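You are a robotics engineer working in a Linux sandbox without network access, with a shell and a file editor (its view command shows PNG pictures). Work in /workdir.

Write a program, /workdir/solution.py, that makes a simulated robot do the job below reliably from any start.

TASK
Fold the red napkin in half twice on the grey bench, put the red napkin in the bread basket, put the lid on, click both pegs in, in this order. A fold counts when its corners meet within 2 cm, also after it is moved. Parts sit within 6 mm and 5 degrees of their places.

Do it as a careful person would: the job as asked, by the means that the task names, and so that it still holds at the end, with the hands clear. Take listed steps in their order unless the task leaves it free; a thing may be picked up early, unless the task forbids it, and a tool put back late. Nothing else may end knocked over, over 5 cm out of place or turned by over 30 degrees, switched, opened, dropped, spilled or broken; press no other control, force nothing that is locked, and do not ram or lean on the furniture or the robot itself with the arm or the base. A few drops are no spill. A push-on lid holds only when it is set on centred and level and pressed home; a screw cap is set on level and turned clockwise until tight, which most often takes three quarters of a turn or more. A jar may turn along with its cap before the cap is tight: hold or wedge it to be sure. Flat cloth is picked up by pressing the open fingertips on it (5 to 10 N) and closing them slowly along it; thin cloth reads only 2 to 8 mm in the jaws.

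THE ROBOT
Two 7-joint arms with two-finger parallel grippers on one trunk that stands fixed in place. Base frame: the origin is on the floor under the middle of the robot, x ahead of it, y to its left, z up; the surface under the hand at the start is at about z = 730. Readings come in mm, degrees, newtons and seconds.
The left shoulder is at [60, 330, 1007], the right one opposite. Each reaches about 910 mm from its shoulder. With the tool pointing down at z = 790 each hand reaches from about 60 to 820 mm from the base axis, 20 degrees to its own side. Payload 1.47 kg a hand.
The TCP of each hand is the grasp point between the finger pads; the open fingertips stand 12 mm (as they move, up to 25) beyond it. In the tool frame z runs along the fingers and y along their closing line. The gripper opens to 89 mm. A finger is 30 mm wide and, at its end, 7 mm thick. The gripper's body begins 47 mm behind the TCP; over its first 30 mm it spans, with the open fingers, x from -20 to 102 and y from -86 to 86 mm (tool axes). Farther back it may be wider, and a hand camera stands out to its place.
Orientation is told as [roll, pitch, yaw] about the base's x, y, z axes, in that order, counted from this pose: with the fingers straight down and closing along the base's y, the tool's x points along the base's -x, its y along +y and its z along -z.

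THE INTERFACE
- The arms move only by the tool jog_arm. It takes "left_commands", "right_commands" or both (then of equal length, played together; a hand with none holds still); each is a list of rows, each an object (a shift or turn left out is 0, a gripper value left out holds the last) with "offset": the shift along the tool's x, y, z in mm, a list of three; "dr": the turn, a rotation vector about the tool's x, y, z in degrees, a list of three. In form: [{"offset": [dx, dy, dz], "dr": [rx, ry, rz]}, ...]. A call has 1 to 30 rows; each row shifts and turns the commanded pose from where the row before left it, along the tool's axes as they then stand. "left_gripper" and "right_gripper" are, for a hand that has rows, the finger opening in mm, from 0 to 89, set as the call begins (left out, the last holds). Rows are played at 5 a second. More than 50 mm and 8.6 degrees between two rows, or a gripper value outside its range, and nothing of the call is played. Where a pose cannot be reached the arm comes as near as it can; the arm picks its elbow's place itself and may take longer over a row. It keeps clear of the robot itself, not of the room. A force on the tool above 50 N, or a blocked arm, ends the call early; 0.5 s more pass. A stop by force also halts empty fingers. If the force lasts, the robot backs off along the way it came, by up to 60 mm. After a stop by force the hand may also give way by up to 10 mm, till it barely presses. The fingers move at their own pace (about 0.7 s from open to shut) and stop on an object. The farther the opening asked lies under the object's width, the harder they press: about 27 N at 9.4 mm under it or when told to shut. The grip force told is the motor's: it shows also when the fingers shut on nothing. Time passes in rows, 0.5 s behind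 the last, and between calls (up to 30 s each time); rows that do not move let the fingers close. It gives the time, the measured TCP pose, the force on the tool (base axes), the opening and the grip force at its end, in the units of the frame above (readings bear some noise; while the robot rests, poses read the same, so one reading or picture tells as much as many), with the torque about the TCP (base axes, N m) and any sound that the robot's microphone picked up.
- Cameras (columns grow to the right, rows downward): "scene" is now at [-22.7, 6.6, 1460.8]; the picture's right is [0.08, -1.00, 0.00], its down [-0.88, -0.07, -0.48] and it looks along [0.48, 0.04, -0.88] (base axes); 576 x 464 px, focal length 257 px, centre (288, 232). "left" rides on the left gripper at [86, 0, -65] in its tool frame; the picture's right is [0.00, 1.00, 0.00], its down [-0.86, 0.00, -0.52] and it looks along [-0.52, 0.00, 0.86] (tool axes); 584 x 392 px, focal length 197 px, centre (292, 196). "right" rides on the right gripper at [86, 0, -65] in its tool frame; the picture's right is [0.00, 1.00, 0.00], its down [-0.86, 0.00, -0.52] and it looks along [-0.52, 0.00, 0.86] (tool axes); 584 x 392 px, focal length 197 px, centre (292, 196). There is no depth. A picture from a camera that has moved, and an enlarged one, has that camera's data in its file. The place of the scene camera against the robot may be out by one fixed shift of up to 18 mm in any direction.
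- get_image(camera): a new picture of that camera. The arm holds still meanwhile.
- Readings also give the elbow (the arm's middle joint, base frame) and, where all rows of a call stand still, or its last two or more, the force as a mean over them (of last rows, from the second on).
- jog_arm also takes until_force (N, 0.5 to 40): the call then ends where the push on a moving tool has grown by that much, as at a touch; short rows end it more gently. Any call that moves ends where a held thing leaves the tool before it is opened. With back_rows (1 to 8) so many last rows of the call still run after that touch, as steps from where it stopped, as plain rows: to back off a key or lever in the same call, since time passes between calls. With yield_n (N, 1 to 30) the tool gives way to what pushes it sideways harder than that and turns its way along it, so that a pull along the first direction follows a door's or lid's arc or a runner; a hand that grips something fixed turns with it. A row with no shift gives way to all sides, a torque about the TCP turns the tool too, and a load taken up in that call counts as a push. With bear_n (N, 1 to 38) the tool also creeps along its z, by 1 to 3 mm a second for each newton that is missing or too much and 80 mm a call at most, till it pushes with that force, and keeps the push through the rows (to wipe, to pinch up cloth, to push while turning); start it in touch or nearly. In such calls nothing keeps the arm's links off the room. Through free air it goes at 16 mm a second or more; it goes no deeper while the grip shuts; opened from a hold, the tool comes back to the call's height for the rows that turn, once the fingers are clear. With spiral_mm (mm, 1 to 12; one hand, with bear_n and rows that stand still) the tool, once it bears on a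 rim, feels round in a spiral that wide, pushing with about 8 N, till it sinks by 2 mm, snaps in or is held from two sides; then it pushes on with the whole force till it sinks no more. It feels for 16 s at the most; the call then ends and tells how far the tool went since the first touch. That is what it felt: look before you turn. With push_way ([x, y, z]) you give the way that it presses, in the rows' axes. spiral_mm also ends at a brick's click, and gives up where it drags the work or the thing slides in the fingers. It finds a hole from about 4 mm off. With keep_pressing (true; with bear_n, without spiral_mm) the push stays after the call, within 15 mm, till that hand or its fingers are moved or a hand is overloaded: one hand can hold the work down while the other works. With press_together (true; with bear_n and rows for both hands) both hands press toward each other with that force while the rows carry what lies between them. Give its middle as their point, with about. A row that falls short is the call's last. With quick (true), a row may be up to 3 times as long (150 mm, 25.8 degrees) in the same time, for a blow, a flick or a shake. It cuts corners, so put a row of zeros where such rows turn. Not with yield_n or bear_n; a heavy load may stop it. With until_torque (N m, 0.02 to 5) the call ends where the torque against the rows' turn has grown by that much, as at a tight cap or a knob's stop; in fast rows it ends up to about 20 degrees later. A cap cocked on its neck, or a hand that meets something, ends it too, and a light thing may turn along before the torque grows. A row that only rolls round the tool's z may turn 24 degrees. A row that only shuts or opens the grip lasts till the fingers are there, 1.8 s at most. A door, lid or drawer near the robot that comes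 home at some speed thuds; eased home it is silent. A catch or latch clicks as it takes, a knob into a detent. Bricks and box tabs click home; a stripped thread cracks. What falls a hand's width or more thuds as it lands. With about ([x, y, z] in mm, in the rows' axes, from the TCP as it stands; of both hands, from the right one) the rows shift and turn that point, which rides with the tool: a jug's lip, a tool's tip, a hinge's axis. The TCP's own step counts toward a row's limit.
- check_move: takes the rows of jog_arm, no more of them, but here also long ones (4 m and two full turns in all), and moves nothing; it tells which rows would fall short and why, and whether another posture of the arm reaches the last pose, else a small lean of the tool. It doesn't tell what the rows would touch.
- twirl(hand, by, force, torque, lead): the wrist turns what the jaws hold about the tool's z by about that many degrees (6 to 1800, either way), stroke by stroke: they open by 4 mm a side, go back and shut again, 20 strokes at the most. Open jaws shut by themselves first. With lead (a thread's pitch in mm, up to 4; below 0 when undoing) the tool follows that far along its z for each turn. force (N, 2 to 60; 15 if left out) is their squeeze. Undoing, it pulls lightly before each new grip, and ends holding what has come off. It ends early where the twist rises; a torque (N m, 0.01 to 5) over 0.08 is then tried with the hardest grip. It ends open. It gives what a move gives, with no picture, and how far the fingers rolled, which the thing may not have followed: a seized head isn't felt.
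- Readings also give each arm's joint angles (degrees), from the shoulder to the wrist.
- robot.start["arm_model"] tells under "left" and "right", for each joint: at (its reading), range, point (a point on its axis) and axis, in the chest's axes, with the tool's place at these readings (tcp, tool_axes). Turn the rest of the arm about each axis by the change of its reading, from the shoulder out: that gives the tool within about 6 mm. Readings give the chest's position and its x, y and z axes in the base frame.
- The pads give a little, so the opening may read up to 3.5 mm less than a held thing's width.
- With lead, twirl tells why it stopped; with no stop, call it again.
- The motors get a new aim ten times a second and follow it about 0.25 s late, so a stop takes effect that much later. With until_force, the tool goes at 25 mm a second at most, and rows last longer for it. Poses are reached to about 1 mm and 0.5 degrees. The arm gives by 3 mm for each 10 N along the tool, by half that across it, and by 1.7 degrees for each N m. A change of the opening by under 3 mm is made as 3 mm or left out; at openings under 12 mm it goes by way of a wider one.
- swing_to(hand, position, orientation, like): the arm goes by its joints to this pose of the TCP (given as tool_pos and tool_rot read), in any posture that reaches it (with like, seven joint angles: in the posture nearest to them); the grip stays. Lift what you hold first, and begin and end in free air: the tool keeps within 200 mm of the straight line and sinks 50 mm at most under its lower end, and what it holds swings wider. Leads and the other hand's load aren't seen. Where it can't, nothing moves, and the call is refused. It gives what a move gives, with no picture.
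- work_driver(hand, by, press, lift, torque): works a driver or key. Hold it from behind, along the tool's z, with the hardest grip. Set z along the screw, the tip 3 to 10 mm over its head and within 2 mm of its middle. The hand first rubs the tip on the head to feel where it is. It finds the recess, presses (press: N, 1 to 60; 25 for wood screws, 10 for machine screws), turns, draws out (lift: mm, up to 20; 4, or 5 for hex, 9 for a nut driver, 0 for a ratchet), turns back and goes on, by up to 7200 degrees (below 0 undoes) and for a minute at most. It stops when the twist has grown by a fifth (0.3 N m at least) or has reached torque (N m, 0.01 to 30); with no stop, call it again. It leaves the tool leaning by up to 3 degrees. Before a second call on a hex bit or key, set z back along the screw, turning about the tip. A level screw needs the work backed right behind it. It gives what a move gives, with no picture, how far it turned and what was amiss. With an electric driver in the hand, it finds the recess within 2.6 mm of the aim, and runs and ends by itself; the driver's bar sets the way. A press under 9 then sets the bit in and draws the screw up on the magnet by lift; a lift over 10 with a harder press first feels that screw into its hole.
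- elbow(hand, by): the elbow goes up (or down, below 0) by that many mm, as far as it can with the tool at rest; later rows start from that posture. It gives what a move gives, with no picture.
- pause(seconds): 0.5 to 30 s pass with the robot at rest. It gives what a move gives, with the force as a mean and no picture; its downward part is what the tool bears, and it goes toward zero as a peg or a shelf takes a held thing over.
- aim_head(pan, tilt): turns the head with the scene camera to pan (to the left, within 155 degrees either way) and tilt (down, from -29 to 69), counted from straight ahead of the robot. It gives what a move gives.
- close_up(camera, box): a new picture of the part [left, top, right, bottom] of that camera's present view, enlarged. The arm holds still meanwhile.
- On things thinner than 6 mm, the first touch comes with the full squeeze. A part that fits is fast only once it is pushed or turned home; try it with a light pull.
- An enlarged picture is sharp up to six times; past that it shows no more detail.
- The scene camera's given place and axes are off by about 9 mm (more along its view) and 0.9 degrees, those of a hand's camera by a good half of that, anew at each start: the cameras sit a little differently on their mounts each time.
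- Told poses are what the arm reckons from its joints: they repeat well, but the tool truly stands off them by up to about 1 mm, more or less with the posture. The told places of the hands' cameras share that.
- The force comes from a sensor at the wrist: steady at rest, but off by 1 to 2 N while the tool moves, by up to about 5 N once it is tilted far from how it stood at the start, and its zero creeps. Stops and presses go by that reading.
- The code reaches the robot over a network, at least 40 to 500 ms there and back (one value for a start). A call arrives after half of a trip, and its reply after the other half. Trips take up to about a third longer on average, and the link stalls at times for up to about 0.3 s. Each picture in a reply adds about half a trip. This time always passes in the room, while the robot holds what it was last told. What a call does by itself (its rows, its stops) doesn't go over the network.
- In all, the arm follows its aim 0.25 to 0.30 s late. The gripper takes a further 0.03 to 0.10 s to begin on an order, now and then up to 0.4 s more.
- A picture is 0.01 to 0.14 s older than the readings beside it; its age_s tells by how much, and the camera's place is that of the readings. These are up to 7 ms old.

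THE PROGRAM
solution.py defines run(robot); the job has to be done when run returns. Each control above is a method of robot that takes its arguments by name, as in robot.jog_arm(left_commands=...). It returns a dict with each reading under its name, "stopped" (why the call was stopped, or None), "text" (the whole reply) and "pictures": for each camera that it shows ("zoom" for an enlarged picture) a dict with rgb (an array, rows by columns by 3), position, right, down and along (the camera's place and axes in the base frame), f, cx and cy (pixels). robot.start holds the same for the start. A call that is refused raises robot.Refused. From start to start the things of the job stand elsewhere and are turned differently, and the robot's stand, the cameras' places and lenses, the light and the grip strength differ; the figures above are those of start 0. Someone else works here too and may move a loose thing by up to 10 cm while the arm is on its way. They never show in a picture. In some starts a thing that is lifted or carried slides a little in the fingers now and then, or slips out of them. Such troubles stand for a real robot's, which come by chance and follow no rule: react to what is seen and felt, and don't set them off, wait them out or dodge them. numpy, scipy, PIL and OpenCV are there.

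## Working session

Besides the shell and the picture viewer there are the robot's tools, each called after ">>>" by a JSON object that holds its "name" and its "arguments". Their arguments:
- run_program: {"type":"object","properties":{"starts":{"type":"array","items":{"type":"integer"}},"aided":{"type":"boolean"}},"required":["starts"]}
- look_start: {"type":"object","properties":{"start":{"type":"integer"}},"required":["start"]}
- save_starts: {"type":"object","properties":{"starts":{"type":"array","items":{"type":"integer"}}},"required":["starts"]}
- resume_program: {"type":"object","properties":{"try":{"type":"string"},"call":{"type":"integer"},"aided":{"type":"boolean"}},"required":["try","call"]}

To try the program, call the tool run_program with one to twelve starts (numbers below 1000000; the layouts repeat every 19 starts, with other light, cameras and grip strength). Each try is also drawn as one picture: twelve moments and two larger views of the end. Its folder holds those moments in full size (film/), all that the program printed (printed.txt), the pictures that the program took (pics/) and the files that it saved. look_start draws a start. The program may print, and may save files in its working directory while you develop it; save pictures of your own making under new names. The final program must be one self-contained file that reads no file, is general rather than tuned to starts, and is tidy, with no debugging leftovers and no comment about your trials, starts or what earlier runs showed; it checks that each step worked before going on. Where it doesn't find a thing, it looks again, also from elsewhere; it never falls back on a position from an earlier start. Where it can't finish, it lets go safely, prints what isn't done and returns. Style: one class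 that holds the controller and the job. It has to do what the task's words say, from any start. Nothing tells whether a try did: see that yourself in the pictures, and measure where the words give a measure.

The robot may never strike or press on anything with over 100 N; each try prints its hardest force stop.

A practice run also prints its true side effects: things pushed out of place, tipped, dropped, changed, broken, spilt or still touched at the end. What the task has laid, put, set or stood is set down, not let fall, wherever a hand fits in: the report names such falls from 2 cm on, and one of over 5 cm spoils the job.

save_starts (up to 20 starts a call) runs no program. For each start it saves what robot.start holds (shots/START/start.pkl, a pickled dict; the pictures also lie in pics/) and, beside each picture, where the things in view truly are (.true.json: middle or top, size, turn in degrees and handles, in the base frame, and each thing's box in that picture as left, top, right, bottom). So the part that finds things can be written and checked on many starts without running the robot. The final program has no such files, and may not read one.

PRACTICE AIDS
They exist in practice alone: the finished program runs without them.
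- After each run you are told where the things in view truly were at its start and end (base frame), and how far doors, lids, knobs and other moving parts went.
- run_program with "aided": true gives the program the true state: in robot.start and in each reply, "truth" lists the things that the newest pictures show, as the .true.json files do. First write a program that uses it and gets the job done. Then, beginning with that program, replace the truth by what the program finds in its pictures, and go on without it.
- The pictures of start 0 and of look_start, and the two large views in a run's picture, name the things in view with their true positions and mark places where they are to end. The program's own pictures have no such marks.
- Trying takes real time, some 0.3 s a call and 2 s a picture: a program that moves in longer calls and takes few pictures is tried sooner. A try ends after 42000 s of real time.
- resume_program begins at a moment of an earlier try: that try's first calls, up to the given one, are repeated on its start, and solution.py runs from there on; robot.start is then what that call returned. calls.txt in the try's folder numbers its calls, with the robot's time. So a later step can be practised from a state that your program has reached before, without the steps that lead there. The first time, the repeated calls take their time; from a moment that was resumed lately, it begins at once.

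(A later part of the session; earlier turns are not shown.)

```bash
cd /workdir; cat src/g_job.py; cat src/c_cloth.py
```

```text
    # ------------------------------------------------------------ the job

    def advance_napkin(self):
        """Look at the napkin and do what it needs next. Gives whether it lies folded in the basket."""
        self.ease_arms()
        napkin, last, self.last = self.view_napkin(), self.last, None
        limit, open_way = min(18 + self.redone, 21), heading(FIRST_FOLD * (self.folds == 1))
        if weave_distance(self.heap, self.basket).min() < -12:
            self.stowed = self.folds == 2 and self.stowed_miss() < limit + 1
            if not self.stowed:
                self.redone, self.folds = self.redone + 1, 0
                self.fetch_napkin(napkin)
        elif not self.folds:
            self.prepare_napkin(napkin, last)
        elif fold_miss(napkin, open_way, self.folds) > limit:
            side, self.redone, self.folds = heading(FIRST_FOLD if self.folds == 1 else 45), self.redone + 1, 0
            self.spread(napkin, side, top_only=True)
        elif last != 'iron' and self.flatten(napkin, [heading(bearing(bounding_box(napkin, bearing(open_way))[1]) + 90 * self.folds - 135)]):
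            pass
        elif self.folds == 1:
            self.fold_again(napkin)
            self.folds = 2
        else:
            self.locate('right', self.basket)
            self.put_napkin(napkin)
        return self.stowed

    def prepare_napkin(self, napkin, last):
        """Take one step toward a napkin that lies flat on a clear bench, and fold it once when it does."""
        if self.clear_zone(napkin):
            return
        middles, area = find_middle_line(napkin), napkin.area / NAPKIN ** 2
        if middles:
            top = unit(middles['left'].way + across(middles['left'].way))
            if last != 'iron' and self.flatten(napkin, (top, -top)):
                return
            curled = next((out for out, most in ((top, 11), (-top, 14)) if last == 'iron' and self.curl(napkin, out) > most + 2 * self.flips), None)
            if curled is None:
                self.fold_once(middles)
                self.folds, self.passes, self.area, self.way = 1, 0, .5, None
            else:
                self.flips += 1
                self.spread(napkin, curled, flip=True)
        elif last == 'spread' and area > .6:
            self.smooth(napkin, -self.way)
        else:
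            before, self.area = self.area, area
            self.spread(napkin, top_only=area < min(.7, before + .06))

    def put_lid(self):
        """Bring the lid onto the basket, by way of a place that both hands reach. Gives whether it is seated."""
        self.heap = self.lane = np.zeros((0, 2))
        self.ease_arms()
        if self.lid.level > TAB_TOP:
            self.measure_lid('right')
            self.basket.centre, self.basket.yaw = self.lid.centre, self.lid.yaw
            self.seats = [at(hole, BLOCK_TOP) for hole in self.lid.holes]
            return True
        if norm((self.lid.centre - SHOULDER['right'])[:2]) > 690:
            self.measure_lid('left')
            self.carry_lid('left', self.lid_spot(), self.basket.yaw)
        else:
            if not self.locate('right', self.basket):
                raise RuntimeError("the basket's holes are not seen")
            self.measure_lid('right')
            self.carry_lid('right', self.basket.centre, self.basket.yaw, BLOCK_TOP)
        return False

    def click_peg(self, index):
        """Stand a peg in a hole, unless one stands there, and click it home."""
        self.ease_arms()
        if not (self.mishaps and not self.holding('right') and self.peg_stands(index)):
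            self.stand_peg(index)
        proud = self.press_peg(index)
        if not (self.snapped and proud < 4 or self.pull_peg(index) and proud < 2):
            raise RuntimeError('the peg does not click in')
        self.snapped = False
        return True

    def put_back(self, hands):
        """Set down what these hands hold, where they took it, and open them."""
        homes = {hand: self.taken[hand] for hand in hands if hand in self.taken and self.opening(hand) > .6}
        self.taken = {hand: pose for hand, pose in self.taken.items() if hand not in hands}
        if homes:
            self.travel({hand: shifted(pose, UP * 24) for hand, pose in homes.items()}, height=130.)
            self.move({hand: shifted(pose, UP * 1) for hand, pose in homes.items()}, step=5., until_force=4)
        self.hold(hands, 1, grip={hand: min(max(self.opening(hand) + 18, 40), 89) for hand in hands})
        self.go({hand: self.hover(hand, self.pose(hand), 60, 60) for hand in hands}, step=25., within=40.)

    def recover(self):
        """Empty the hands, but for a peg that is ready for its hole, and map the bench anew."""
        self.peg_ready = self.peg_ready and self.holding('right')
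        if self.mount:
            self.put_back(HANDS[:1] if self.peg_ready else HANDS)
            self.rest(*HANDS)
            self.ease_arms()
        else:
            self.calibrate()
            for hand in HANDS:
                self.straighten(hand)
        self.survey((0, -50, 40)[self.mishaps % 3])
        if not self.stowed:
            self.plan_zone()
        self.lost = False

    def work(self, step, rounds):
        """Repeat a step till it says that its part is done, and recover from what goes wrong. Gives whether it is."""
        self.mishaps = 0
        for _ in range(rounds):
            try:
                if self.lost:
                    self.recover()
                if step():
                    return True
            except (RuntimeError, self.robot.Refused) as trouble:
                print('Trying again:', trouble)
                self.lost, self.mishaps = True, self.mishaps + 1
        return False

    def run(self):
        parts = [('fold the napkin twice and put it in the basket', self.advance_napkin, 90), ('put the lid on', self.put_lid, 14),
                 ('click the first peg in', lambda: self.click_peg(0), 8), ('click the second peg in', lambda: self.click_peg(1), 8)]
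        while parts and self.work(*parts[0][1:]):
            parts.pop(0)
        try:
            if parts:
                self.put_back(HANDS)
            self.rest(*HANDS)
        except (RuntimeError, self.robot.Refused) as trouble:
            print('The hands are not drawn back:', trouble)
        print('Not done: ' + '; '.join(part[0] for part in parts) if parts else 'The job is done.')


def run(robot):
    Job(robot).run()


# ---------------------------------------------------------------- reading the napkin

def map_napkin(view, grid, height=2.):
    """The napkin as a picture shows it, or None: mask, outline (anticlockwise), and redness (1: a red check)."""
    image, seen = top_view(view, grid, height)
    look = colours(image, seen)
    peg = morph(morph(look.peg, cv2.MORPH_OPEN, 6 / grid.step), cv2.MORPH_DILATE, 3 / grid.step)
    red = morph(morph(look.napkin & ~peg, cv2.MORPH_CLOSE, 6 / grid.step), cv2.MORPH_OPEN, 3 / grid.step)
    parts = blobs(red)
    if not parts or parts[0].sum() * grid.step ** 2 < 60 ** 2:
        return None
    redness = look.redness / np.percentile(look.redness[parts[0]], 80)
    mask = parts[0] | (morph(parts[0], cv2.MORPH_DILATE, 6 / grid.step) & (redness > .17) & (look.hue < .42) & ~peg)
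    mask = ndimage.binary_fill_holes(morph(mask, cv2.MORPH_CLOSE, 5 / grid.step))
    border = max(cv2.findContours(mask.astype(np.uint8), cv2.RETR_EXTERNAL, cv2.CHAIN_APPROX_NONE)[0], key=len)
    line = ndimage.gaussian_filter1d(grid.origin + border[:, 0, ::-1] * grid.step, 2, axis=0, mode='wrap')
    line = line if cv2.contourArea(line.astype(np.float32), True) > 0 else line[::-1]
    way = np.r_[0, np.cumsum(np.linalg.norm(np.diff(line, axis=0), axis=1))]
    outline = np.column_stack([np.interp(np.arange(0, way[-1]), way, line[:, k]) for k in (0, 1)])
    return SimpleNamespace(grid=grid, mask=mask, redness=redness, outline=outline, area=mask.sum() * grid.step ** 2,
                           image=image, seen_from=view.place, centre=at(grid.xy[mask].mean(0)), whole=seen[morph(mask, cv2.MORPH_DILATE, 3)].all()
                           and not (mask[[0, -1]].any() or mask[:, [0, -1]].any()))


def bends(outline, span):
    """By how many degrees an outline turns at each point, judged over span to either side (above 0: outward)."""
    before, after = outline - np.roll(outline, span, 0), np.roll(outline, -span, 0) - outline
    return wrap(np.degrees(np.arctan2(after[:, 1], after[:, 0]) - np.arctan2(before[:, 1], before[:, 0])))


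def match_check(napkin, origin, way, side, offsets, turns, pattern):
    """Where a piece of the check pattern fits best near origin, its u along way and its v to that side.

    Gives the fit (1 at best), the origin and the way.
    """
    uv, wanted = pattern
    ways = np.array([heading(bearing(way) + turn)[:2] for turn in turns])
    frames = np.stack([ways, side * ways[:, ::-1] * (-1, 1)], 1)
    shifts = np.array([(u, v) for u in offsets[0] for v in offsets[1]])
    values = sample(napkin.grid, napkin.redness, origin[:2] + (shifts[:, None] + uv) @ frames[:, None])
    values -= values.mean(-1, keepdims=True)
    fit = values @ unit(wanted - wanted.mean()) / (np.linalg.norm(values, axis=-1) + 1e-6)
    turn, shift = np.unravel_index(fit.argmax(), fit.shape)
    return float(fit.max()), at(origin[:2] + shifts[shift] @ frames[turn]), vec(*ways[turn], 0)


def check_pattern(u_range, v_range, corner):
    """Points around the first red check at the napkin's edge or corner, with their redness."""
    u, v = np.meshgrid(np.arange(*u_range, 1.), np.arange(*v_range, 1.), indexing='ij')
    redness = np.where((u % CHECK >= CHECK - STRIPE) | (v % CHECK >= CHECK - STRIPE), .3, 1.)
    redness[(v < 0) | (corner & (u < 0))] = .12
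    redness = ndimage.gaussian_filter(redness, 1.5, mode='nearest')
    return np.column_stack([u[::2, ::2].ravel(), v[::2, ::2].ravel()]) + .5, redness[::2, ::2].ravel()


def cream_sign(napkin, origin, way, inward):
    """Above 0 if a cream stripe runs along the edge outside the red check at origin."""
    line = origin + np.arange(5, 25, 2.)[:, None] * way
    band, bench, stripe = (vec(*(np.median(sample(napkin.grid, napkin.image[..., channel], line + depth * inward))
                                 for channel in range(3))) for depth in (-4, -12, 31))
    return float((band - bench) @ (stripe - bench) / max(norm(stripe - bench) ** 2, 1) - .42)


def find_corners(napkin):
    """The napkin's own corners that lie flat on the bare bench, best first.

    Each has its tip, the ways of its two edges and whether these are cream.
    """
    outline, pattern = napkin.outline, check_pattern((-5, 46), (-5, 46), True)
    bend = bends(outline, 24)
    corners = []
    for k in np.flatnonzero((bend == ndimage.maximum_filter1d(bend, 41, mode='wrap')) & (bend > 55) & (bend < 125)):
        tip = outline[k]
        middle = unit(outline[(k + 24) % len(outline)] - tip) + unit(outline[k - 24] - tip)
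        fit, origin, way = match_check(napkin, tip, heading(bearing(middle) - 45), 1, [np.arange(-6, 8, 1.5)] * 2,
                                       range(-15, 16, 3), pattern)
        ways = [way, across(way)]
        cream = [cream_sign(napkin, origin, ways[j], ways[1 - j]) > 0 for j in (0, 1)]
        tip = origin - STRIPE * (cream[0] * ways[1] + cream[1] * ways[0])
        corners.append(SimpleNamespace(fit=fit, tip=tip, origin=origin, ways=ways, cream=cream))
    return sorted(corners, key=lambda corner: -corner.fit)


def follow_edge(napkin, corner, j):
    """The checks along one edge of a corner, as far as that edge lies open.

    Each has its origin, a point on the edge, the ways along and inward, and how flat the napkin lies there (1 at best).
    """
    side, rim, inner = 1 - 2 * j, check_pattern((-14, 42), (-10, 22), False), check_pattern((-10, 38), (6, 66), False)
    origin, way, checks = corner.origin, corner.ways[j], []
    for _ in range(9):
        fit, origin, way = match_check(napkin, origin + CHECK * way, way, side, (np.arange(-9, 3.1, 1.5), np.arange(-9, 9.1, 1.5)),
                                       range(-30, 31, 5), rim)
        inward = side * across(way)
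        if fit < .6 or sample(napkin.grid, napkin.mask.astype(float), [origin + 14 * way - 12 * inward])[0] > .5:
            break
        flat = match_check(napkin, origin, way, side, [np.arange(-3, 3.1, 1.5)] * 2, range(-12, 13, 3), inner)[0]
        point = origin + 14 * way - STRIPE * corner.cream[j] * inward
        checks.append(SimpleNamespace(origin=origin, point=point, way=way, inward=inward, flat=flat))
    return checks


def make_hold(place, way, inward=None, corner=False):
    """A place to lift by, the way from it along the held edge to the other hand, and, on a true edge, the way inward."""
    return SimpleNamespace(place=at(place), way=unit(at(way) - at((0, 0))), inward=inward, corner=corner)


def find_holds(napkin):
    """Pairs of places to lift the napkin by, each with its merit.

    Best are the corners of a whole edge, then a corner and a far point of its edge, then any two ends of the heap.
    """
    def by_corner(corner, j):
        return make_hold(corner.tip, corner.ways[j], corner.ways[1 - j], True)

    corners = [corner for corner in find_corners(napkin) if corner.fit > .76]
    pairs = []
    for corner in corners:
        corner.edges = [follow_edge(napkin, corner, j) for j in (0, 1)]
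        for j, checks in enumerate(corner.edges):
            for count, check in enumerate(checks, 1):
                merit = 12 + 7 * count - 2 * sum(other.flat < .45 for other in checks[:count]) + 110 * (min(check.flat, .65) - .5)
                far = make_hold(check.point, -check.way, check.inward)
                pairs.append((merit + 40 * (corner.fit - .8), [by_corner(corner, j), far]))
    for k, a in enumerate(corners):
        for b in corners[:k]:
            ends = [[(norm(one.edges[j][-1].point - other.tip) if len(one.edges[j]) > 7 else 99,
                      -one.ways[j] @ (other.tip - one.tip), j) for j in (0, 1)] for one, other in ((a, b), (b, a))]
            joined, length = min(min(ends[0])[0], min(ends[1])[0]) < 45, norm(a.tip - b.tip)
            if length < NAPKIN + 12 and (joined or (sum(a.cream) + sum(b.cream)) % 2):
                i, j = (min(end, key=lambda edge: (edge[0] > 45, edge[1]))[2] for end in ends)
                whole = joined and max(len(a.edges[i]), len(b.edges[j])) == 9 and length > NAPKIN - 20
                pairs.append((20 + 15 * joined + 60 * whole + 20 * (a.fit + b.fit), [by_corner(a, i), by_corner(b, j)]))
    outline = napkin.outline
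    bend = bends(outline, 30)
    ends = [outline[k] + 24 * across(unit(outline[(k + 30) % len(outline)] - outline[k - 30]))[:2]
            for k in np.flatnonzero((bend == ndimage.maximum_filter1d(bend, 51, mode='wrap')) & (bend > 15))]
    for k, a in enumerate(ends):
        pairs += [(min(norm(a - b), 300) / 12, [make_hold(a, b - a), make_hold(b, a - b)]) for b in ends[:k]]
    return [(merit, holds) for merit, holds in pairs if norm(holds[0].place - holds[1].place) > 105 + 20 * sum(hold.corner for hold in holds)]


def bounding_box(napkin, about):
    """The smallest rectangle around the napkin: its middle, the way of the side nearest to about, and the sizes along and across."""
    middle, sizes, turn = cv2.minAreaRect(napkin.outline.astype(np.float32))
    way = heading(about + wrap(turn - about, 90))
    return at(middle), way, sizes if abs(way @ heading(turn)) > .5 else sizes[::-1]


def find_middle_line(napkin):
    """If the napkin lies spread out: the middles of two opposite edges, as holds.

    The corners with one cream edge are limp. The line runs so that none of them ends at the bottom of the stack.
    """
    centre, ahead, _ = bounding_box(napkin, 0)
    quarter = lambda corner: (np.sign((corner.tip - centre) @ ahead), np.sign((corner.tip - centre) @ across(ahead)))
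    corners = {quarter(corner): corner for corner in find_corners(napkin)[::-1] if corner.fit > .74}
    if abs(bearing(ahead)) > 25 or len(corners) < 4 or napkin.area < .965 * NAPKIN ** 2 or any(
            abs(norm(a.tip - b.tip) - NAPKIN / 2 * norm(vec(*p) - q)) > 13 for p, a in corners.items() for q, b in corners.items()):
        return None
    edges = [(corner, j, follow_edge(napkin, corner, j)) for corner in corners.values() for j in (0, 1)]
    cream = sum((-(cream_sign(napkin, check.origin, check.way, check.inward) + .45) * check.inward
                 for _, _, checks in edges for check in checks), np.zeros(3))
    cream_end = sum(np.sign(cream @ way) * way for way in (ahead, across(ahead)))
    if (cream @ ahead) * (cream @ across(ahead)) < 0:
        ahead = across(ahead)
    pattern, middles = check_pattern((-48, 42), (-6, 46), False), {hand: [] for hand in HANDS}
    for corner, j, checks in edges:
        if abs(corner.ways[j] @ ahead) > .7 and len(checks) >= 5:
            _, origin, way = match_check(napkin, checks[4].origin, checks[4].way, 1 - 2 * j,
                                         (np.arange(-3, 3.1, .5), np.arange(-3, 4.)), range(-4, 5), pattern)
            inward = (1 - 2 * j) * across(way)
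            middle = origin - STRIPE * ((way @ cream_end < 0) * way + (inward @ cream_end < 0) * inward)
            middles[HANDS[int(inward @ across(ahead) > 0)]].append(middle)
    if any(not found or norm(found[0] - found[-1]) > 7 for found in middles.values()):
        return None
    middles = {hand: np.mean(found, 0) for hand, found in middles.items()}
    return {hand: make_hold(middles[hand], SIDE[hand] * (middles['right'] - middles['left'])) for hand in HANDS}


def farthest(napkin, way):
    """The point of the napkin's outline that lies farthest that way."""
    return at(napkin.outline[np.argmax(napkin.outline @ way[:2])])


def box_corner(napkin, out):
    """The corner of the rectangle around the napkin that points along out."""
    centre, way, sizes = bounding_box(napkin, bearing(out) - 45)
    return centre + (sizes[0] / 2 - 3) * way + (sizes[1] / 2 - 3) * across(way)


def edge_middle(napkin, centre, out):
    """Where the way out from centre crosses the napkin's outline."""
    u, v = ((napkin.outline - centre[:2]) @ way[:2] for way in (out, across(out)))
    return centre + np.median(u[(abs(v) < 30) & (u > 0)]) * out


def fold_miss(napkin, open_way, folds):
    """About how far the corners of a napkin that is folded so many times lie from each other.

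    Its open corners point along open_way: to either side of it after one fold, and to its left after two.
    Layers that are out of line widen the outline, and the checks tell where the top layer's corner lies in it.
    """
    centre, way, sizes = bounding_box(napkin, bearing(open_way))
    wanted = vec(NAPKIN / 2, NAPKIN / folds)
    if napkin.area < .9 * sizes[0] * sizes[1] or np.min(sizes - wanted) < -10:
        return np.inf
    pattern, misses = check_pattern((6, 74), (6, 74), False), [2 * norm(np.maximum(sizes - wanted - (5, 11 - 3 * folds), 0))]
    for side in (1, -1)[:3 - folds]:
        corner, out = centre + (sizes[0] * way + side * sizes[1] * across(way)) / 2, unit(way + side * across(way))
        fit, origin, _ = match_check(napkin, corner, -way, side, [np.arange(-3, 26, 1.5)] * 2, range(-9, 10, 3), pattern)
        misses += [norm(origin - corner) - 4 + 100 * max(0, .7 - fit), (corner - farthest(napkin, out)) @ out - 3]
    return max(misses)
```

```bash
cd /workdir; cat src/d_control.py; cat dev/debug.py; cat dev/m3.py
```

```text
class Job:
    """The controller and the job. A step that goes wrong raises RuntimeError and is tried again."""

    def __init__(self, robot):
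        self.robot = robot
        self.state = dict(robot.start)
        self.mount = {}
        self.wall = None
        self.lid = self.basket = self.rack = None
        self.pegs = []
        self.heap = self.lane = np.zeros((0, 2))
        self.zone = self.entry = self.way = self.last = self.peg_home = None
        self.seats = []
        self.folds = self.passes = self.area = self.redone = self.flips = self.mishaps = 0
        self.stowed = self.peg_ready = self.snapped = False
        self.lost = True
        self.taken = {}
        self.chance = np.random.default_rng(0)

    # ------------------------------------------------------------ moving

    def pose(self, hand):
        axes = Rotation.from_euler('xyz', self.state[hand + '_tool_rot'], degrees=True).as_matrix() @ TOOL_DOWN
        tip = vec(*self.state[hand + '_tool_pos']) + TIP * axes[:, 2]
        yaw, lean = yaw_and_lean(axes)
        rolled = bearing(outward(hand, tip)) + 180 + SIDE[hand] * self.state[hand + '_joint angles'][6]
        return make_pose(tip, rolled + wrap(yaw - rolled), lean)

    def opening(self, hand):
        return self.state[hand + '_opening']

    def holding(self, hand):
        return self.opening(hand) > 1 and self.state[hand + '_finger_force'] > 10

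    def force(self, hand):
        return vec(*self.state[hand + '_ft_force'])

    def wall_overlap(self, pose, opening):
        """How far a hand would stand in the safety margin of the wall and its sill (below 0: clear)."""
        if self.wall is None:
            return 0.
        points = hull(pose, opening)
        limit = np.clip(.35 * (SILL_LOW - points[:, 2]) - SILL_OUT - 10, -SILL_OUT - 10, -5)
        return float(np.max(points[:, 0] - self.wall - limit))

    def aim(self, hand, tip, yaw, opening=0, uneven=40.):
        """A pose at tip that leans as little as reach and wall allow, and at most by uneven toward one finger."""
        pose, closing = make_pose(tip, wrist_yaw(hand, tip, yaw)[0]), heading(yaw + 90)
        for _ in range(60):
            if overreach(hand, pose) > 0:
                lean = pose.lean + outward(hand, tip)
            elif self.wall_overlap(pose, opening) > 0:
                lean = pose.lean + vec(1, 0, 0)
            elif cramp(hand, pose) > 0 and norm(pose.lean) < 20:
                lean = pose.lean - outward(hand, tip)
            else:
                break
            lean -= closing * (lean @ closing - np.clip(lean @ closing, -uneven, uneven))
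            pose = make_pose(tip, pose.yaw, lean * min(1, 40 / max(norm(lean), 1)))
        return pose

    def strain(self, hand, pose, opening, but=()):
        """What speaks against a pose: 0 if it is upright, in easy reach and clear of everything."""
        points = hull(pose, opening)
        low = points[points[:, 2] < BENCH_Z + 62]
        room = self.clearance(low, but).min() if len(low) else 99
        roll = wrist_yaw(hand, pose.tip, pose.yaw)[1]
        beyond = max(overreach(hand, pose), self.wall_overlap(pose, opening), BENCH_Z + 6 - points[8:, 2].min())
        return (.5 * norm(pose.lean) + 6 * max(0, 6 - room) + max(0, roll - 150) + .5 * max(0, cramp(hand, pose) - 20)
                + 100 * (roll > 170) + 100 * (beyond > 3))

    def hover(self, hand, pose, height, opening):
        """A pose over the given one, drawn toward the robot as far as reach and wall ask."""
        pose = shifted(pose, UP * height)
        while overreach(hand, pose) > 0:
            pose = shifted(pose, -3 * outward(hand, pose.tip))
        return shifted(pose, vec(-max(0, self.wall_overlap(pose, opening)), 0, 0))

    def jog(self, rows, grip=None, limit=False, **options):
        """Play rows for one or both hands. Gives the reason of a stop; one by overload counts as a fault, unless limit."""
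        arguments = {hand + '_commands': hand_rows for hand, hand_rows in rows.items()}
        for hand in rows if grip is not None else ():
            arguments[hand + '_gripper'] = float(grip[hand] if isinstance(grip, dict) else grip)
            if arguments[hand + '_gripper'] > self.opening(hand):
                self.taken.pop(hand, None)
        self.state.update(self.robot.jog_arm(**arguments, **options))
        stopped = self.state['stopped'] or ''
        self.snapped |= any(line.startswith('heard') and 'snap' in line for line in self.state['text'].splitlines())
        if not limit and ('blocked' in stopped or 'passed its limit' in stopped):
            raise RuntimeError(stopped)
        return stopped

    def hold(self, hands, rows=1, grip=None, **options):
        """Stand still, while the fingers move or the hands bear down."""
        return self.jog({hand: [{'offset': [0, 0, 0]}] * rows for hand in hands}, grip, **options)

    def track(self, start, end, count, opening):
        """So many steps from pose to pose, which give way to the wall."""
        poses = [between(start, end, k / count) for k in range(count + 1)]
        overlaps = [self.wall_overlap(pose, opening) for pose in poses]
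        return [shifted(pose, vec(min(0, max(0, overlaps[0], overlaps[-1]) - overlap), 0, 0)) for pose, overlap in zip(poses, overlaps)]

    def move(self, ways, step=45., grip=None, settle=0, **options):
        """Take one or both hands through their poses together. Gives the reason of a stop, if any."""
        ways = {hand: [self.pose(hand)] + (way if isinstance(way, list) else [way]) for hand, way in ways.items()}
        rows = {hand: [] for hand in ways}
        for leg in range(len(next(iter(ways.values()))) - 1):
            ends = {hand: way[leg:leg + 2] for hand, way in ways.items()}
            count = 1 + int(max(max(norm(b.tip - a.tip) / step, np.hypot(b.yaw - a.yaw, norm(b.lean - a.lean)) / 8)
                                for a, b in ends.values()))
            while True:
                tracks = {hand: self.track(a, b, count, self.opening(hand)) for hand, (a, b) in ends.items()}
                if all(norm(q.tip - p.tip) < 45.5 for poses in tracks.values() for p, q in zip(poses, poses[1:])):
                    break
                count += 1
            for hand, poses in tracks.items():
                for p, q in zip(poses, poses[1:]):
                    shift = q.tip - p.tip - TIP * (q.axes[:, 2] - p.axes[:, 2])
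                    turn = Rotation.from_matrix(p.axes.T @ q.axes).as_rotvec()
                    rows[hand].append({'offset': (p.axes.T @ shift).tolist(), 'dr': np.degrees(turn).tolist()})
        rows = {hand: hand_rows + [{'offset': [0, 0, 0]}] * settle for hand, hand_rows in rows.items()}
        for first in range(0, len(next(iter(rows.values()))), 30):
            stopped = self.jog({hand: hand_rows[first:first + 30] for hand, hand_rows in rows.items()}, grip, **options)
            if stopped:
                return stopped
        return ''

    def go(self, ways, step=45., grip=None, settle=0, within=8.):
        """Move, and make sure that the hands arrive."""
        goals = {hand: way[-1] if isinstance(way, list) else way for hand, way in ways.items()}
        for _ in range(3):
            stopped = self.move(ways, step, grip, settle)
            if not stopped and all(norm(self.pose(hand).tip - goal.tip) < within for hand, goal in goals.items()):
                return
            if any(hand in self.taken and self.opening(hand) < .6 for hand in goals):
                raise RuntimeError('something slipped out of a hand')
            ways = self.remaining(ways) if stopped else goals
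        raise RuntimeError('a hand does not get to its place')

    def remaining(self, ways):
        """What is left of the ways after a stop."""
        hand, way = next(iter(ways.items()))
        if not isinstance(way, list):
            return ways
        tip = self.pose(hand).tip
        detours = [norm(tip - a.tip) + norm(b.tip - tip) - norm(b.tip - a.tip) for a, b in zip(way, way[1:])]
        passed = next((k + 1 for k, detour in enumerate(detours) if detour < 2), 0)
        return {hand: way[passed:] for hand, way in ways.items()}

    def route(self, hand, goal, opening, height=110.):
        """The way up from the bench, across, and down to a pose."""
        start = self.pose(hand)
        return [self.hover(hand, pose, max(0, BENCH_Z + height - pose.tip[2]), opening) for pose in (start, goal)] + [goal]

    def travel(self, goals, grip=None, height=110., settle=0):
        """Bring hands to their poses over the things on the bench."""
        widest = {hand: max(self.opening(hand), (grip[hand] if isinstance(grip, dict) else grip) or 0) for hand in goals}
        self.go({hand: self.route(hand, goal, widest[hand], height) for hand, goal in goals.items()}, grip=grip, settle=settle)

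    def rest_pose(self, hand):
        return make_pose((400, SIDE[hand] * 440, 1010), 180 + SIDE[hand] * 90)

    def rest(self, *hands):
        """Bring hands out of the way, each to its own side."""
        goals = {hand: self.rest_pose(hand) for hand in hands}
        goals = {hand: goal for hand, goal in goals.items() if norm(self.pose(hand).tip - goal.tip) > 20}
        if goals:
            self.travel(goals)

    def make_room(self, hand, point):
        """Send the other hand away if it stands near where this one is to work."""
        other = HANDS[hand == 'left']
        if SIDE[hand] * (min(point[1], self.pose(hand).tip[1], key=lambda y: SIDE[hand] * y) - self.pose(other).tip[1]) < 330:
            self.rest(other)

    def straighten(self, hand):
        """Give an arm its plain elbow-up posture, high over the bench."""
        now = self.pose(hand)
        place = vec(380, SIDE[hand] * 330, 1080)
        self.go({hand: [make_pose((min(now.tip[0], 450), now.tip[1], max(now.tip[2], 1000)), now.yaw, now.lean),
                        make_pose(place, now.yaw)]}, within=40.)
        self.state.update(self.robot.swing_to(hand=hand, position=(place + UP * TIP).tolist(),
                                              orientation=[0, 0, 180 + SIDE[hand] * 20], like=[5, -10, 0, 120, 0, 70, 0]))

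    def ease_arms(self):
        """Straighten an arm whose joints have wandered far from the plain posture."""
        for hand in HANDS:
            joints = self.state[hand + '_joint angles']
            if max(abs(joints[k]) for k in (0, 2, 4)) > 70 or joints[5] < 0:
                self.make_room(hand, vec(380, SIDE[hand] * 330, 0))
                self.straighten(hand)

    # ------------------------------------------------------------ looking

    def picture(self, hand, centre=None, half=None):
        """A picture by a hand's camera; with centre and half, enlarged to that part of the bench."""
        if centre is None:
            return make_view(self.robot.get_image(camera=hand)['pictures'][hand], self.mount[hand])
        pose, lens = self.pose(hand), self.lens[hand]
        camera = SimpleNamespace(place=pose.tip + pose.axes @ CAMERA_PLACE, axes=pose.axes @ CAMERA_AXES, f=lens.f, centre=lens.centre)
        uv = project(camera, [centre + half * heading(a) for a in range(0, 360, 30)])
        size = vec(*lens.rgb.shape[1::-1])
        low, high = np.clip(uv.min(0), 0, size), np.clip(uv.max(0), 0, size)
        span = size * np.clip(((high - low) / size).max(), 1 / 6, 1)
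        low = np.clip((low + high - span) / 2, 0, size - span)
        reply = self.robot.close_up(camera=hand, box=[int(round(v)) for v in (*low, *(low + span))])
        return make_view(reply['pictures']['zoom'], self.mount[hand])

    def viewpoint(self, hand, centre, distance, yaw=None, pitch=13.):
        """A pose that has the camera so far over centre, or as near to that as is safe."""
        yaw = 180 + SIDE[hand] * 90 if yaw is None else yaw
        for back in range(0, 200, 8):
            lean = vec(.15 * min(back, 110), 0, 0) - heading(yaw) * pitch
            tip = centre + vec(-back, 0, distance) - tool_axes(yaw, lean) @ CAMERA_PLACE
            pose = make_pose(tip, wrist_yaw(hand, tip, yaw)[0], lean)
            if max(overreach(hand, pose), self.wall_overlap(pose, 89)) <= 0:
                break
        return self.hover(hand, pose, 0, 89)

    def look(self, hand, centre, half, distance, yaw=None, pitch=13., grip=None):
        goal = self.viewpoint(hand, centre, distance, yaw, pitch)
        self.make_room(hand, goal.tip)
        self.travel({hand: goal}, grip, settle=2)
        return self.picture(hand, centre, half)

    def calibrate(self):
        """Find how each hand camera truly sits, from the open fingers in its picture."""
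        self.lens = {hand: make_view(self.robot.get_image(camera=hand)['pictures'][hand]) for hand in HANDS}
        if min(self.opening(hand) for hand in HANDS) < 88:
            self.hold(HANDS, 4, grip=89)
        for hand in HANDS:
            (u, v), f, fits = self.lens[hand].centre, self.lens[hand].f, []
            for _ in range(5):
                box = [int(u - .68 * f), int(v - .08 * f), int(u + .68 * f), int(v + .83 * f)]
                fits.append(fit_mount(make_view(self.robot.close_up(camera=hand, box=box)['pictures']['zoom']), self.opening(hand)))
                if fits[-1][1] < .3:
                    break
                self.go({hand: shifted(self.pose(hand), vec(-25, SIDE[hand] * 40, 10))}, settle=2)
            mount, miss = min(fits, key=lambda fit: fit[1])
            self.mount[hand] = mount if miss < .5 else np.zeros(6)

    def bench_grid(self, step=2.):
        return make_grid((self.wall - BENCH_DEPTH / 2, 0), (BENCH_DEPTH / 2 - 4, BENCH_HALF + 120), step)

    def survey(self, shift):
        """Map the bench from high above: wall, lid, basket, rack, pegs and napkin."""
        high = lambda hand, y: make_pose((440 + shift, y + shift, 1130), 180 + SIDE[hand] * 90)
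        self.travel({'left': high('left', 540), 'right': high('right', -400)}, settle=2)
        views = [self.picture(hand) for hand in HANDS]
        self.travel({'left': high('left', 130)}, settle=2)
        views.append(self.picture('left'))
        self.wall = self.wall or find_wall(views)
        if self.wall is None:
            raise RuntimeError('the far edge of the bench is not seen')
        grid = self.bench_grid()
        self.note_weaves(views, grid)
        racks = [(view, rack) for view in views for rack in find_racks(view, grid, (self.lid, self.basket))]
        if racks and not self.rack:
            self.rack = min(racks, key=lambda pair: norm(at(pair[0].place) - pair[1].centre))[1]
        self.pegs = []
        for view in views:
            self.note_pegs(view, grid, forget=False)
        self.heap = max((find_napkin(view, grid) for view in views), key=len)

    def note_weaves(self, views, grid):
        """Enter the lid and the basket in the map."""
        sightings = [(view, weave) for view in views for weave in find_weave(view, grid)]
        sightings.sort(key=lambda pair: (not pair[1].whole, norm(at(pair[0].place) - pair[1].centre)))
        found = {}
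        for view, weave in sightings:
            if all(norm(weave.centre - other.centre) > 150 for other in found.values()):
                weave.knob = find_knob(view, weave.centre, 150)
                found.setdefault('basket' if weave.knob is None else 'lid', weave)
        if 'lid' not in found or not ('basket' in found or self.basket):
            raise RuntimeError('the lid or the basket is not seen')
        if 'basket' in found:
            self.basket = SimpleNamespace(**vars(found['basket']), half=123., level=BLOCK_TOP, hole=BASKET_HOLE, holes=[])
        covered = norm(found['lid'].centre - self.basket.centre) < 150
        self.lid = SimpleNamespace(**vars(found['lid']), half=129., level=TAB_TOP + BLOCK_TOP * covered, hole=LID_HOLE, holes=[])
        if not covered:
            self.locate('right', self.basket)
            self.locate(hand_for(self.lid.centre), self.lid)

    def check_weaves(self, view, napkin):
        """Make sure that a picture of the napkin shows the lid and the basket only where the map has them."""
        grid = napkin.grid
        straw = colours(*top_view(view, grid, 30.)).straw & ~morph(napkin.mask, cv2.MORPH_DILATE, 15 / grid.step)
        straw = morph(ndimage.gaussian_filter(straw.astype(float), 5 / grid.step) > .3, cv2.MORPH_OPEN, 12 / grid.step)
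        if self.rack:
            straw &= box_distance(grid.xy, self.rack.centre, self.rack.yaw, (46, 17)) > 20
        stray = np.minimum(*(weave_distance(grid.xy[straw], thing) for thing in (self.lid, self.basket))) > 22
        if stray.sum() * grid.step ** 2 > 300:
            raise RuntimeError('the lid or the basket has been moved')

    def note_pegs(self, view, grid, forget=True):
        """Enter the pegs that a picture shows in the map, and strike out those that it shows to be gone."""
        found = [peg for peg in find_pegs(view, grid) if self.wall - BENCH_DEPTH < peg.centre[0] < self.wall
                 and all(norm(lift_to(view, peg.centre, PEG_TOP - 6) - at(hole, PEG_TOP - 6)) > 20 for hole in self.seats)]
        if forget:
            shown = ndimage.binary_erosion(top_view(view, grid)[1], iterations=int(12 / grid.step)).astype(float)
            self.pegs = [peg for peg in self.pegs if not sample(grid, shown, [peg.centre], 0)[0]]
        for peg in found:
            twins = [other for other in self.pegs if norm(other.centre - peg.centre) < 18]
            if peg.whole or not twins:
                self.pegs = [other for other in self.pegs if all(other is not twin for twin in twins)] + [peg]
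        return found

    def locate(self, hand, thing):
        """Measure the lid or the basket by its two holes. Gives whether they are seen."""
        for shift in ((0, 0, 0), (30, 0, 0), (-30, 30, 0)):
            view = self.look(hand, at(thing.centre + shift, thing.level), 195, 390)
            pair = find_hole_pair(view, thing.centre, thing.level, thing.hole)
            if pair:
                vars(thing).update(vars(pair))
                return True
            weaves = find_weave(self.picture(hand), make_grid(thing.centre, 300, 2.))
            if weaves:
                thing.centre = min((weave.centre for weave in weaves), key=lambda centre: norm(centre - thing.centre))
        return False

    def clearance(self, points, but=()):
        """The distance of points from the things on the bench."""
        distances = [weave_distance(points, thing) for thing in (self.lid, self.basket) if all(thing is not b for b in but)]
        distances += [box_distance(points, peg.centre, bearing(peg.way), (PEG_LENGTH / 2, PEG_RADIUS), 5)
                      for peg in self.pegs if all(peg is not b for b in but)]
        if self.rack:
            distances.append(box_distance(points, self.rack.centre, self.rack.yaw, (46, 17)))
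        return np.min(distances, 0)

    def free_spot(self, hands, room, cost, but=(), edge=None, back=110.):
        """The cheapest place within easy reach that has so much room around it, or None."""
        xy = self.bench_grid(5.).xy.reshape(-1, 2)
        fits = (self.clearance(xy, but) > room) & (xy[:, 0] > self.wall - BENCH_DEPTH + (edge or room))
        fits &= (xy[:, 0] < self.wall - back) & (abs(xy[:, 1]) < BENCH_HALF - (edge or room) * .6)
        for hand in hands:
            fits &= abs(np.linalg.norm(xy - SHOULDER[hand][:2], axis=1) - 450) < 225
        for taken in (self.heap, self.lane):
            if len(taken):
                fits[fits] = spatial.cKDTree(taken).query(xy[fits])[0] > room
        return at(xy[fits][np.argmin(cost(xy[fits]))]) if fits.any() else None


import os, builtins, time, pickle, traceback, glob
_log = open('log.txt', 'a', buffering=1)
np.set_printoptions(suppress=True, linewidth=200, precision=1)
def log(*a): builtins.print(*a, file=_log)
class Proxy:
    def __init__(s, robot): s.r = robot; s.start = robot.start; s.Refused = robot.Refused; s.n = 0; s.t = 0; s.truth = robot.start.get('truth'); s.job = None
    def __getattr__(s, name):
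        f = getattr(s.r, name)
        def call(**kw):
            import sys
            fr = sys._getframe(1); names = []
            while fr and len(names) < 7:
                if fr.f_code.co_name not in ('_hd', '_pl', '_mv', '_pt', 'p', '_sm', '_cu', '_sp', 'jog', 'move', 'go', 'run', 'attempt', '_pic', '_ch', '_pi', '_vn', '_hg', '_wk', 'work', 'both', 'main', '<module>', '<dictcomp>', '<listcomp>', '<lambda>') and fr.f_code.co_filename.endswith('solution.py'): names.append(fr.f_code.co_name)
                fr = fr.f_back
            t = time.time(); o = f(**kw); s.n += 1; s.t = o.get('time_s', s.t)
            if o.get('truth'): s.truth = o['truth']
            txt = f"#{s.n} {s.t:.1f} r{time.time()-t:.1f} {'/'.join(names[::-1][-4:])} {name[:4]} " + ' '.join(f'{k}={v if not isinstance(v, list) or "commands" not in k else len(v)}'.replace('_commands', '').replace('_gripper', 'G') for k, v in kw.items())
            for h in HANDS:
                if h + '_commands' in kw or kw.get('hand') == h:
                    R = Rotation.from_euler('xyz', o[h + '_tool_rot'], degrees=True).as_matrix() @ TOOL_DOWN; y, l = yaw_and_lean(R)
                    txt += f"\n      {h[0]} {np.array(o[h+'_tool_pos'])+TIP*R[:,2]} y{y:.0f} l{l[:2].round()} F{o[h+'_ft_force']}{o[h+'_torque'] if 'bear_n' in kw else ''} o{o[h+'_opening']}/{o[h+'_finger_force']:.0f} J{np.round(o[h+'_joint angles']).astype(int).tolist()}"
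            if name not in ('close_up', 'get_image'):
                for l in o['text'].split('\n'):
                    if l and not l.startswith(('time_s', 'left_', 'right_', 'chest', 'head', 'left joints allow', 'right joints allow')): txt += '\n      > ' + l[:260]
            else:
                s.last = o
            log(txt)
            return o
        return call
def mark(job, tag):
    d = {k: v for k, v in vars(job).items() if k not in ('robot', 'state', '_view')}
    pickle.dump(d, open(f'state_{tag}.pkl', 'wb')); log('MARK', tag, 'call', job.robot.n, 't', job.robot.t)
def restore(job, path):
    vars(job).update(pickle.load(open(path, 'rb')))
    if 'left_tool_pos' not in job.state: job.state.update(job.robot.pause(seconds=.5))
def start_no(): return int(os.getcwd().split('start')[-1].split('_')[0])
def truth(job, name):
    return [t for t in job.robot.truth or [] if t['name'] == name and 'centre' in t]
def run(robot):
    job = Job(Proxy(robot))
    try: main(job)
    except Exception as e:
        log(traceback.format_exc()); builtins.print('ERR', str(e)[:80])

_looks = []
def keep(job, tag, view=None, **more):
    """save the newest picture with truth"""
    view = view or job._view; t = [t for t in job.robot.truth or [] if t['name'] == 'red napkin']; t = t[0] if t else None
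    v = SimpleNamespace(**vars(view)); v.rgb = cv2.imencode('.png', view.rgb[:, :, ::-1])[1]
    _looks.append(dict(tag=tag, view=v, truth=t, call=job.robot.n, t=job.robot.t, zone=job.zone, **more)); pickle.dump(_looks, open('looks.pkl', 'wb'))
    if t:
        Q = np.array(t['own_corners']); d = lambda a, b: int(norm(Q[a] - Q[b]))
        log('RES', tag, 'call', job.robot.n, 't', round(job.robot.t), 'sides', d(0, 1), d(1, 2), d(2, 3), d(3, 0), 'diag', d(0, 2), d(1, 3), 'open', t['lies_open'], 'top', t['top_z'] - 730)
    else: log('RES', tag, 'call', job.robot.n, 't', round(job.robot.t))
_picture = Job.picture
def _pic(job, *a, **k):
    job._view = _picture(job, *a, **k); return job._view
Job.picture = _pic
_choose = Job.choose_holds
def _ch(job, *a):
    g, way = _choose(job, *a)
    if g is None: log('RES NO HOLDS'); return g, way
    poses = g.poses; log('RES holds', g.askew, way, [(p.tip[:2].round(), round(p.yaw), p.lean[:2].round()) for p in poses.values()])
    if _looks: _looks[-1]['spots'] = list(poses.values()); pickle.dump(_looks, open('looks.pkl', 'wb'))
    return g, way
Job.choose_holds = _ch

def own(job):
    job.robot.get_image(camera='scene'); t = truth(job, 'red napkin')
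    return np.array(t[0]['own_corners']) if t else None
def where(job, tag):
    Q = own(job)
    if Q is not None:
        t = truth(job, 'red napkin')[0]
        log('RES', tag, (Q - [0, 0, 730]).astype(int).tolist(), 'max', int(spatial.distance.pdist(Q).max()), 'open', t['lies_open'], 'top', t['top_z'] - 730, 'op', job.opening('left'), job.opening('right'))
    return Q

_pinch = Job.pinch
def _pi(job, poses, *a):
    try: _pinch(job, poses, *a)
    finally:
        log('RES op', [job.opening(h) for h in poses])
        if getattr(job, 'verbose', 0): where(job, 'pinched'); tips(job, 'pinched', list(poses))
Job.pinch = _pi

_tips = []
def tips(job, tag, hands=('right',)):
    for h in hands:
        L = job.lens[h]; (u, v), f = L.centre, L.f
        rgb = job.robot.close_up(camera=h, box=[int(u - .5 * f), int(v - .1 * f), int(u + .5 * f), int(v + .57 * f)])['pictures']['zoom']['rgb']
        im = np.ascontiguousarray(np.asarray(rgb)[:, :, ::-1]); cv2.putText(im, f'{tag} {h[0]} {job.opening(h)}', (4, 22), 0, .8, (0, 255, 255), 2)
        _tips.append(im); cv2.imwrite('tip_%02d.png' % len(_tips), im)
T0 = time.time()
def print(*a): log('RES PRINT', *a); builtins.print(*a)
class Enough(Exception): pass
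JOB = None
def true_err(folds):
    t = truth(JOB, 'red napkin')
    if not t: return -1
    D = spatial.distance.squareform(spatial.distance.pdist(np.array(t[0]['own_corners'])))
    return np.sort(D, 1)[:, 1].max() if folds == 1 else D.max()
_fold_miss = fold_miss
def fold_miss(napkin, way, folds):
    m = _fold_miss(napkin, way, folds); kind = 'stowed' if getattr(JOB, '_in', 0) else ('half', 'quarter')[folds - 1]
    keep(JOB, kind, basket=JOB.basket, way=way); mark(JOB, kind + str(JOB.robot.n))
    log('RES ===', kind, 'true', int(true_err(folds)), 'seen', round(min(m, 99))); return m
_stowed = Job.stowed_miss
def _sm(job):
    job._in = 1
    try: return _stowed(job)
    finally: job._in = 0
Job.stowed_miss = _sm
_curl = Job.curl
def _cu(job, nap, out):
    t = truth(job, 'red napkin'); mark(job, 'flat%d' % job.robot.n); h = _curl(job, nap, out); keep(job, 'curl', out=out)
    if t:
        Q = np.array(t[0]['own_corners']); k = int(np.argmax(Q @ out)); log('RES === curl', 'c%d' % k, 'true', int(Q[k, 2] - 730), 'seen', round(h))
    return h
Job.curl = _cu
_view_napkin = Job.view_napkin
def _vn(job):
    if time.time() - T0 > LIMIT * 60 and job.folds == 0: raise Enough()
    nap = _view_napkin(job); keep(job, 'p%d' % job.passes + {'spread': '', 'iron': 'i', None: 's'}[job.last] if not job.folds else 'f%d' % job.folds); return nap
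Job.view_napkin = _vn
_spread = Job.spread
def _sp(job, nap, *a, **k):
    if k.get('top_only') or k.get('flip'): log('RES', 'TOP' if k.get('top_only') else 'FLIP')
    return _spread(job, nap, *a, **k)
Job.spread = _sp
_hanging = Job.hanging
def _hg(job):
    where(job, 'hanging'); _hanging(job)
Job.hanging = _hg
_hold = Job.hold
def _hd(job, hands, rows=1, grip=None, **k):
    import sys
    ridge = sys._getframe(1).f_code.co_name == 'fold_again'
    if ridge: tips(job, 'open', ['left'])
    r = _hold(job, hands, rows, grip, **k)
    if ridge: tips(job, 'ridge', ['left']); log('RES === ridge', job.opening('right'), job.opening('left'))
    return r
Job.hold = _hd
_move = Job.move
def _mv(job, *a, **k):
    import sys
    name = sys._getframe(1).f_code.co_name; r = _move(job, *a, **k)
    if name == 'scoop' and k == {'settle': 1}:
        tips(job, 'scoop'); log('RES === scoop', job.opening('right'), 'err', int(spatial.distance.pdist(own(job)).max()))
    return r
Job.move = _mv
_go = Job.go
def _pl(job, *a, **k):
    import sys
    name = sys._getframe(1).f_code.co_name; r = _go(job, *a, **k)
    if name == 'put_napkin':
        Q = own(job); log('RES === moved', int(spatial.distance.pdist(Q).max()) if Q is not None else -1)
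        rgb = job.robot.last['pictures']['scene']['rgb']; cv2.imwrite('moved_%d.png' % job.robot.n, np.asarray(rgb)[:, :, ::-1])
    return r
Job.go = _pl
_iron = Job.iron
def _pt(job, corner, out):
    def state():
        Q = own(job); d = Q - corner; k = np.flatnonzero(np.linalg.norm(d, axis=1) < 70)
        return ' '.join('c%d(%d,%d)' % (i, d[i] @ out, d[i][2]) for i in k)
    a = state(); _iron(job, corner, out); log('RES === IRON', a, '>', state())
Job.iron = _pt
_flatten = Job.flatten
def _fl(job, nap, outs):
    if not job.folds: return _flatten(job, nap, outs)
    Q = np.array(truth(job, 'red napkin')[0]['own_corners']); c = box_corner(nap, outs[0])
    if max([q[2] for q in Q if norm(q - c) < 70] + [0]) > 737:
        job.iron(c, outs[0]); job.last = 'iron'; return True
Job.flatten = _fl
_work = Job.work
def _wk(job, *a):
    ok = _work(job, *a); mark(job, 'part%d' % job.robot.n); log('RES part', ok, 'min', round((time.time() - T0) / 60))
    if ONLY_NAPKIN: raise Enough()
    return ok
Job.work = _wk
LIMIT, ONLY_NAPKIN = 30, True
def main(job):
    global JOB, RIDGE_GAP, SCOOP
    n = start_no(); RIDGE_GAP = (128., 85.)[n % 2]; SCOOP = (33., 44.)[n // 2 % 2]; log('RES gap', RIDGE_GAP, 'scoop', SCOOP)
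    JOB = job; job.run()
```

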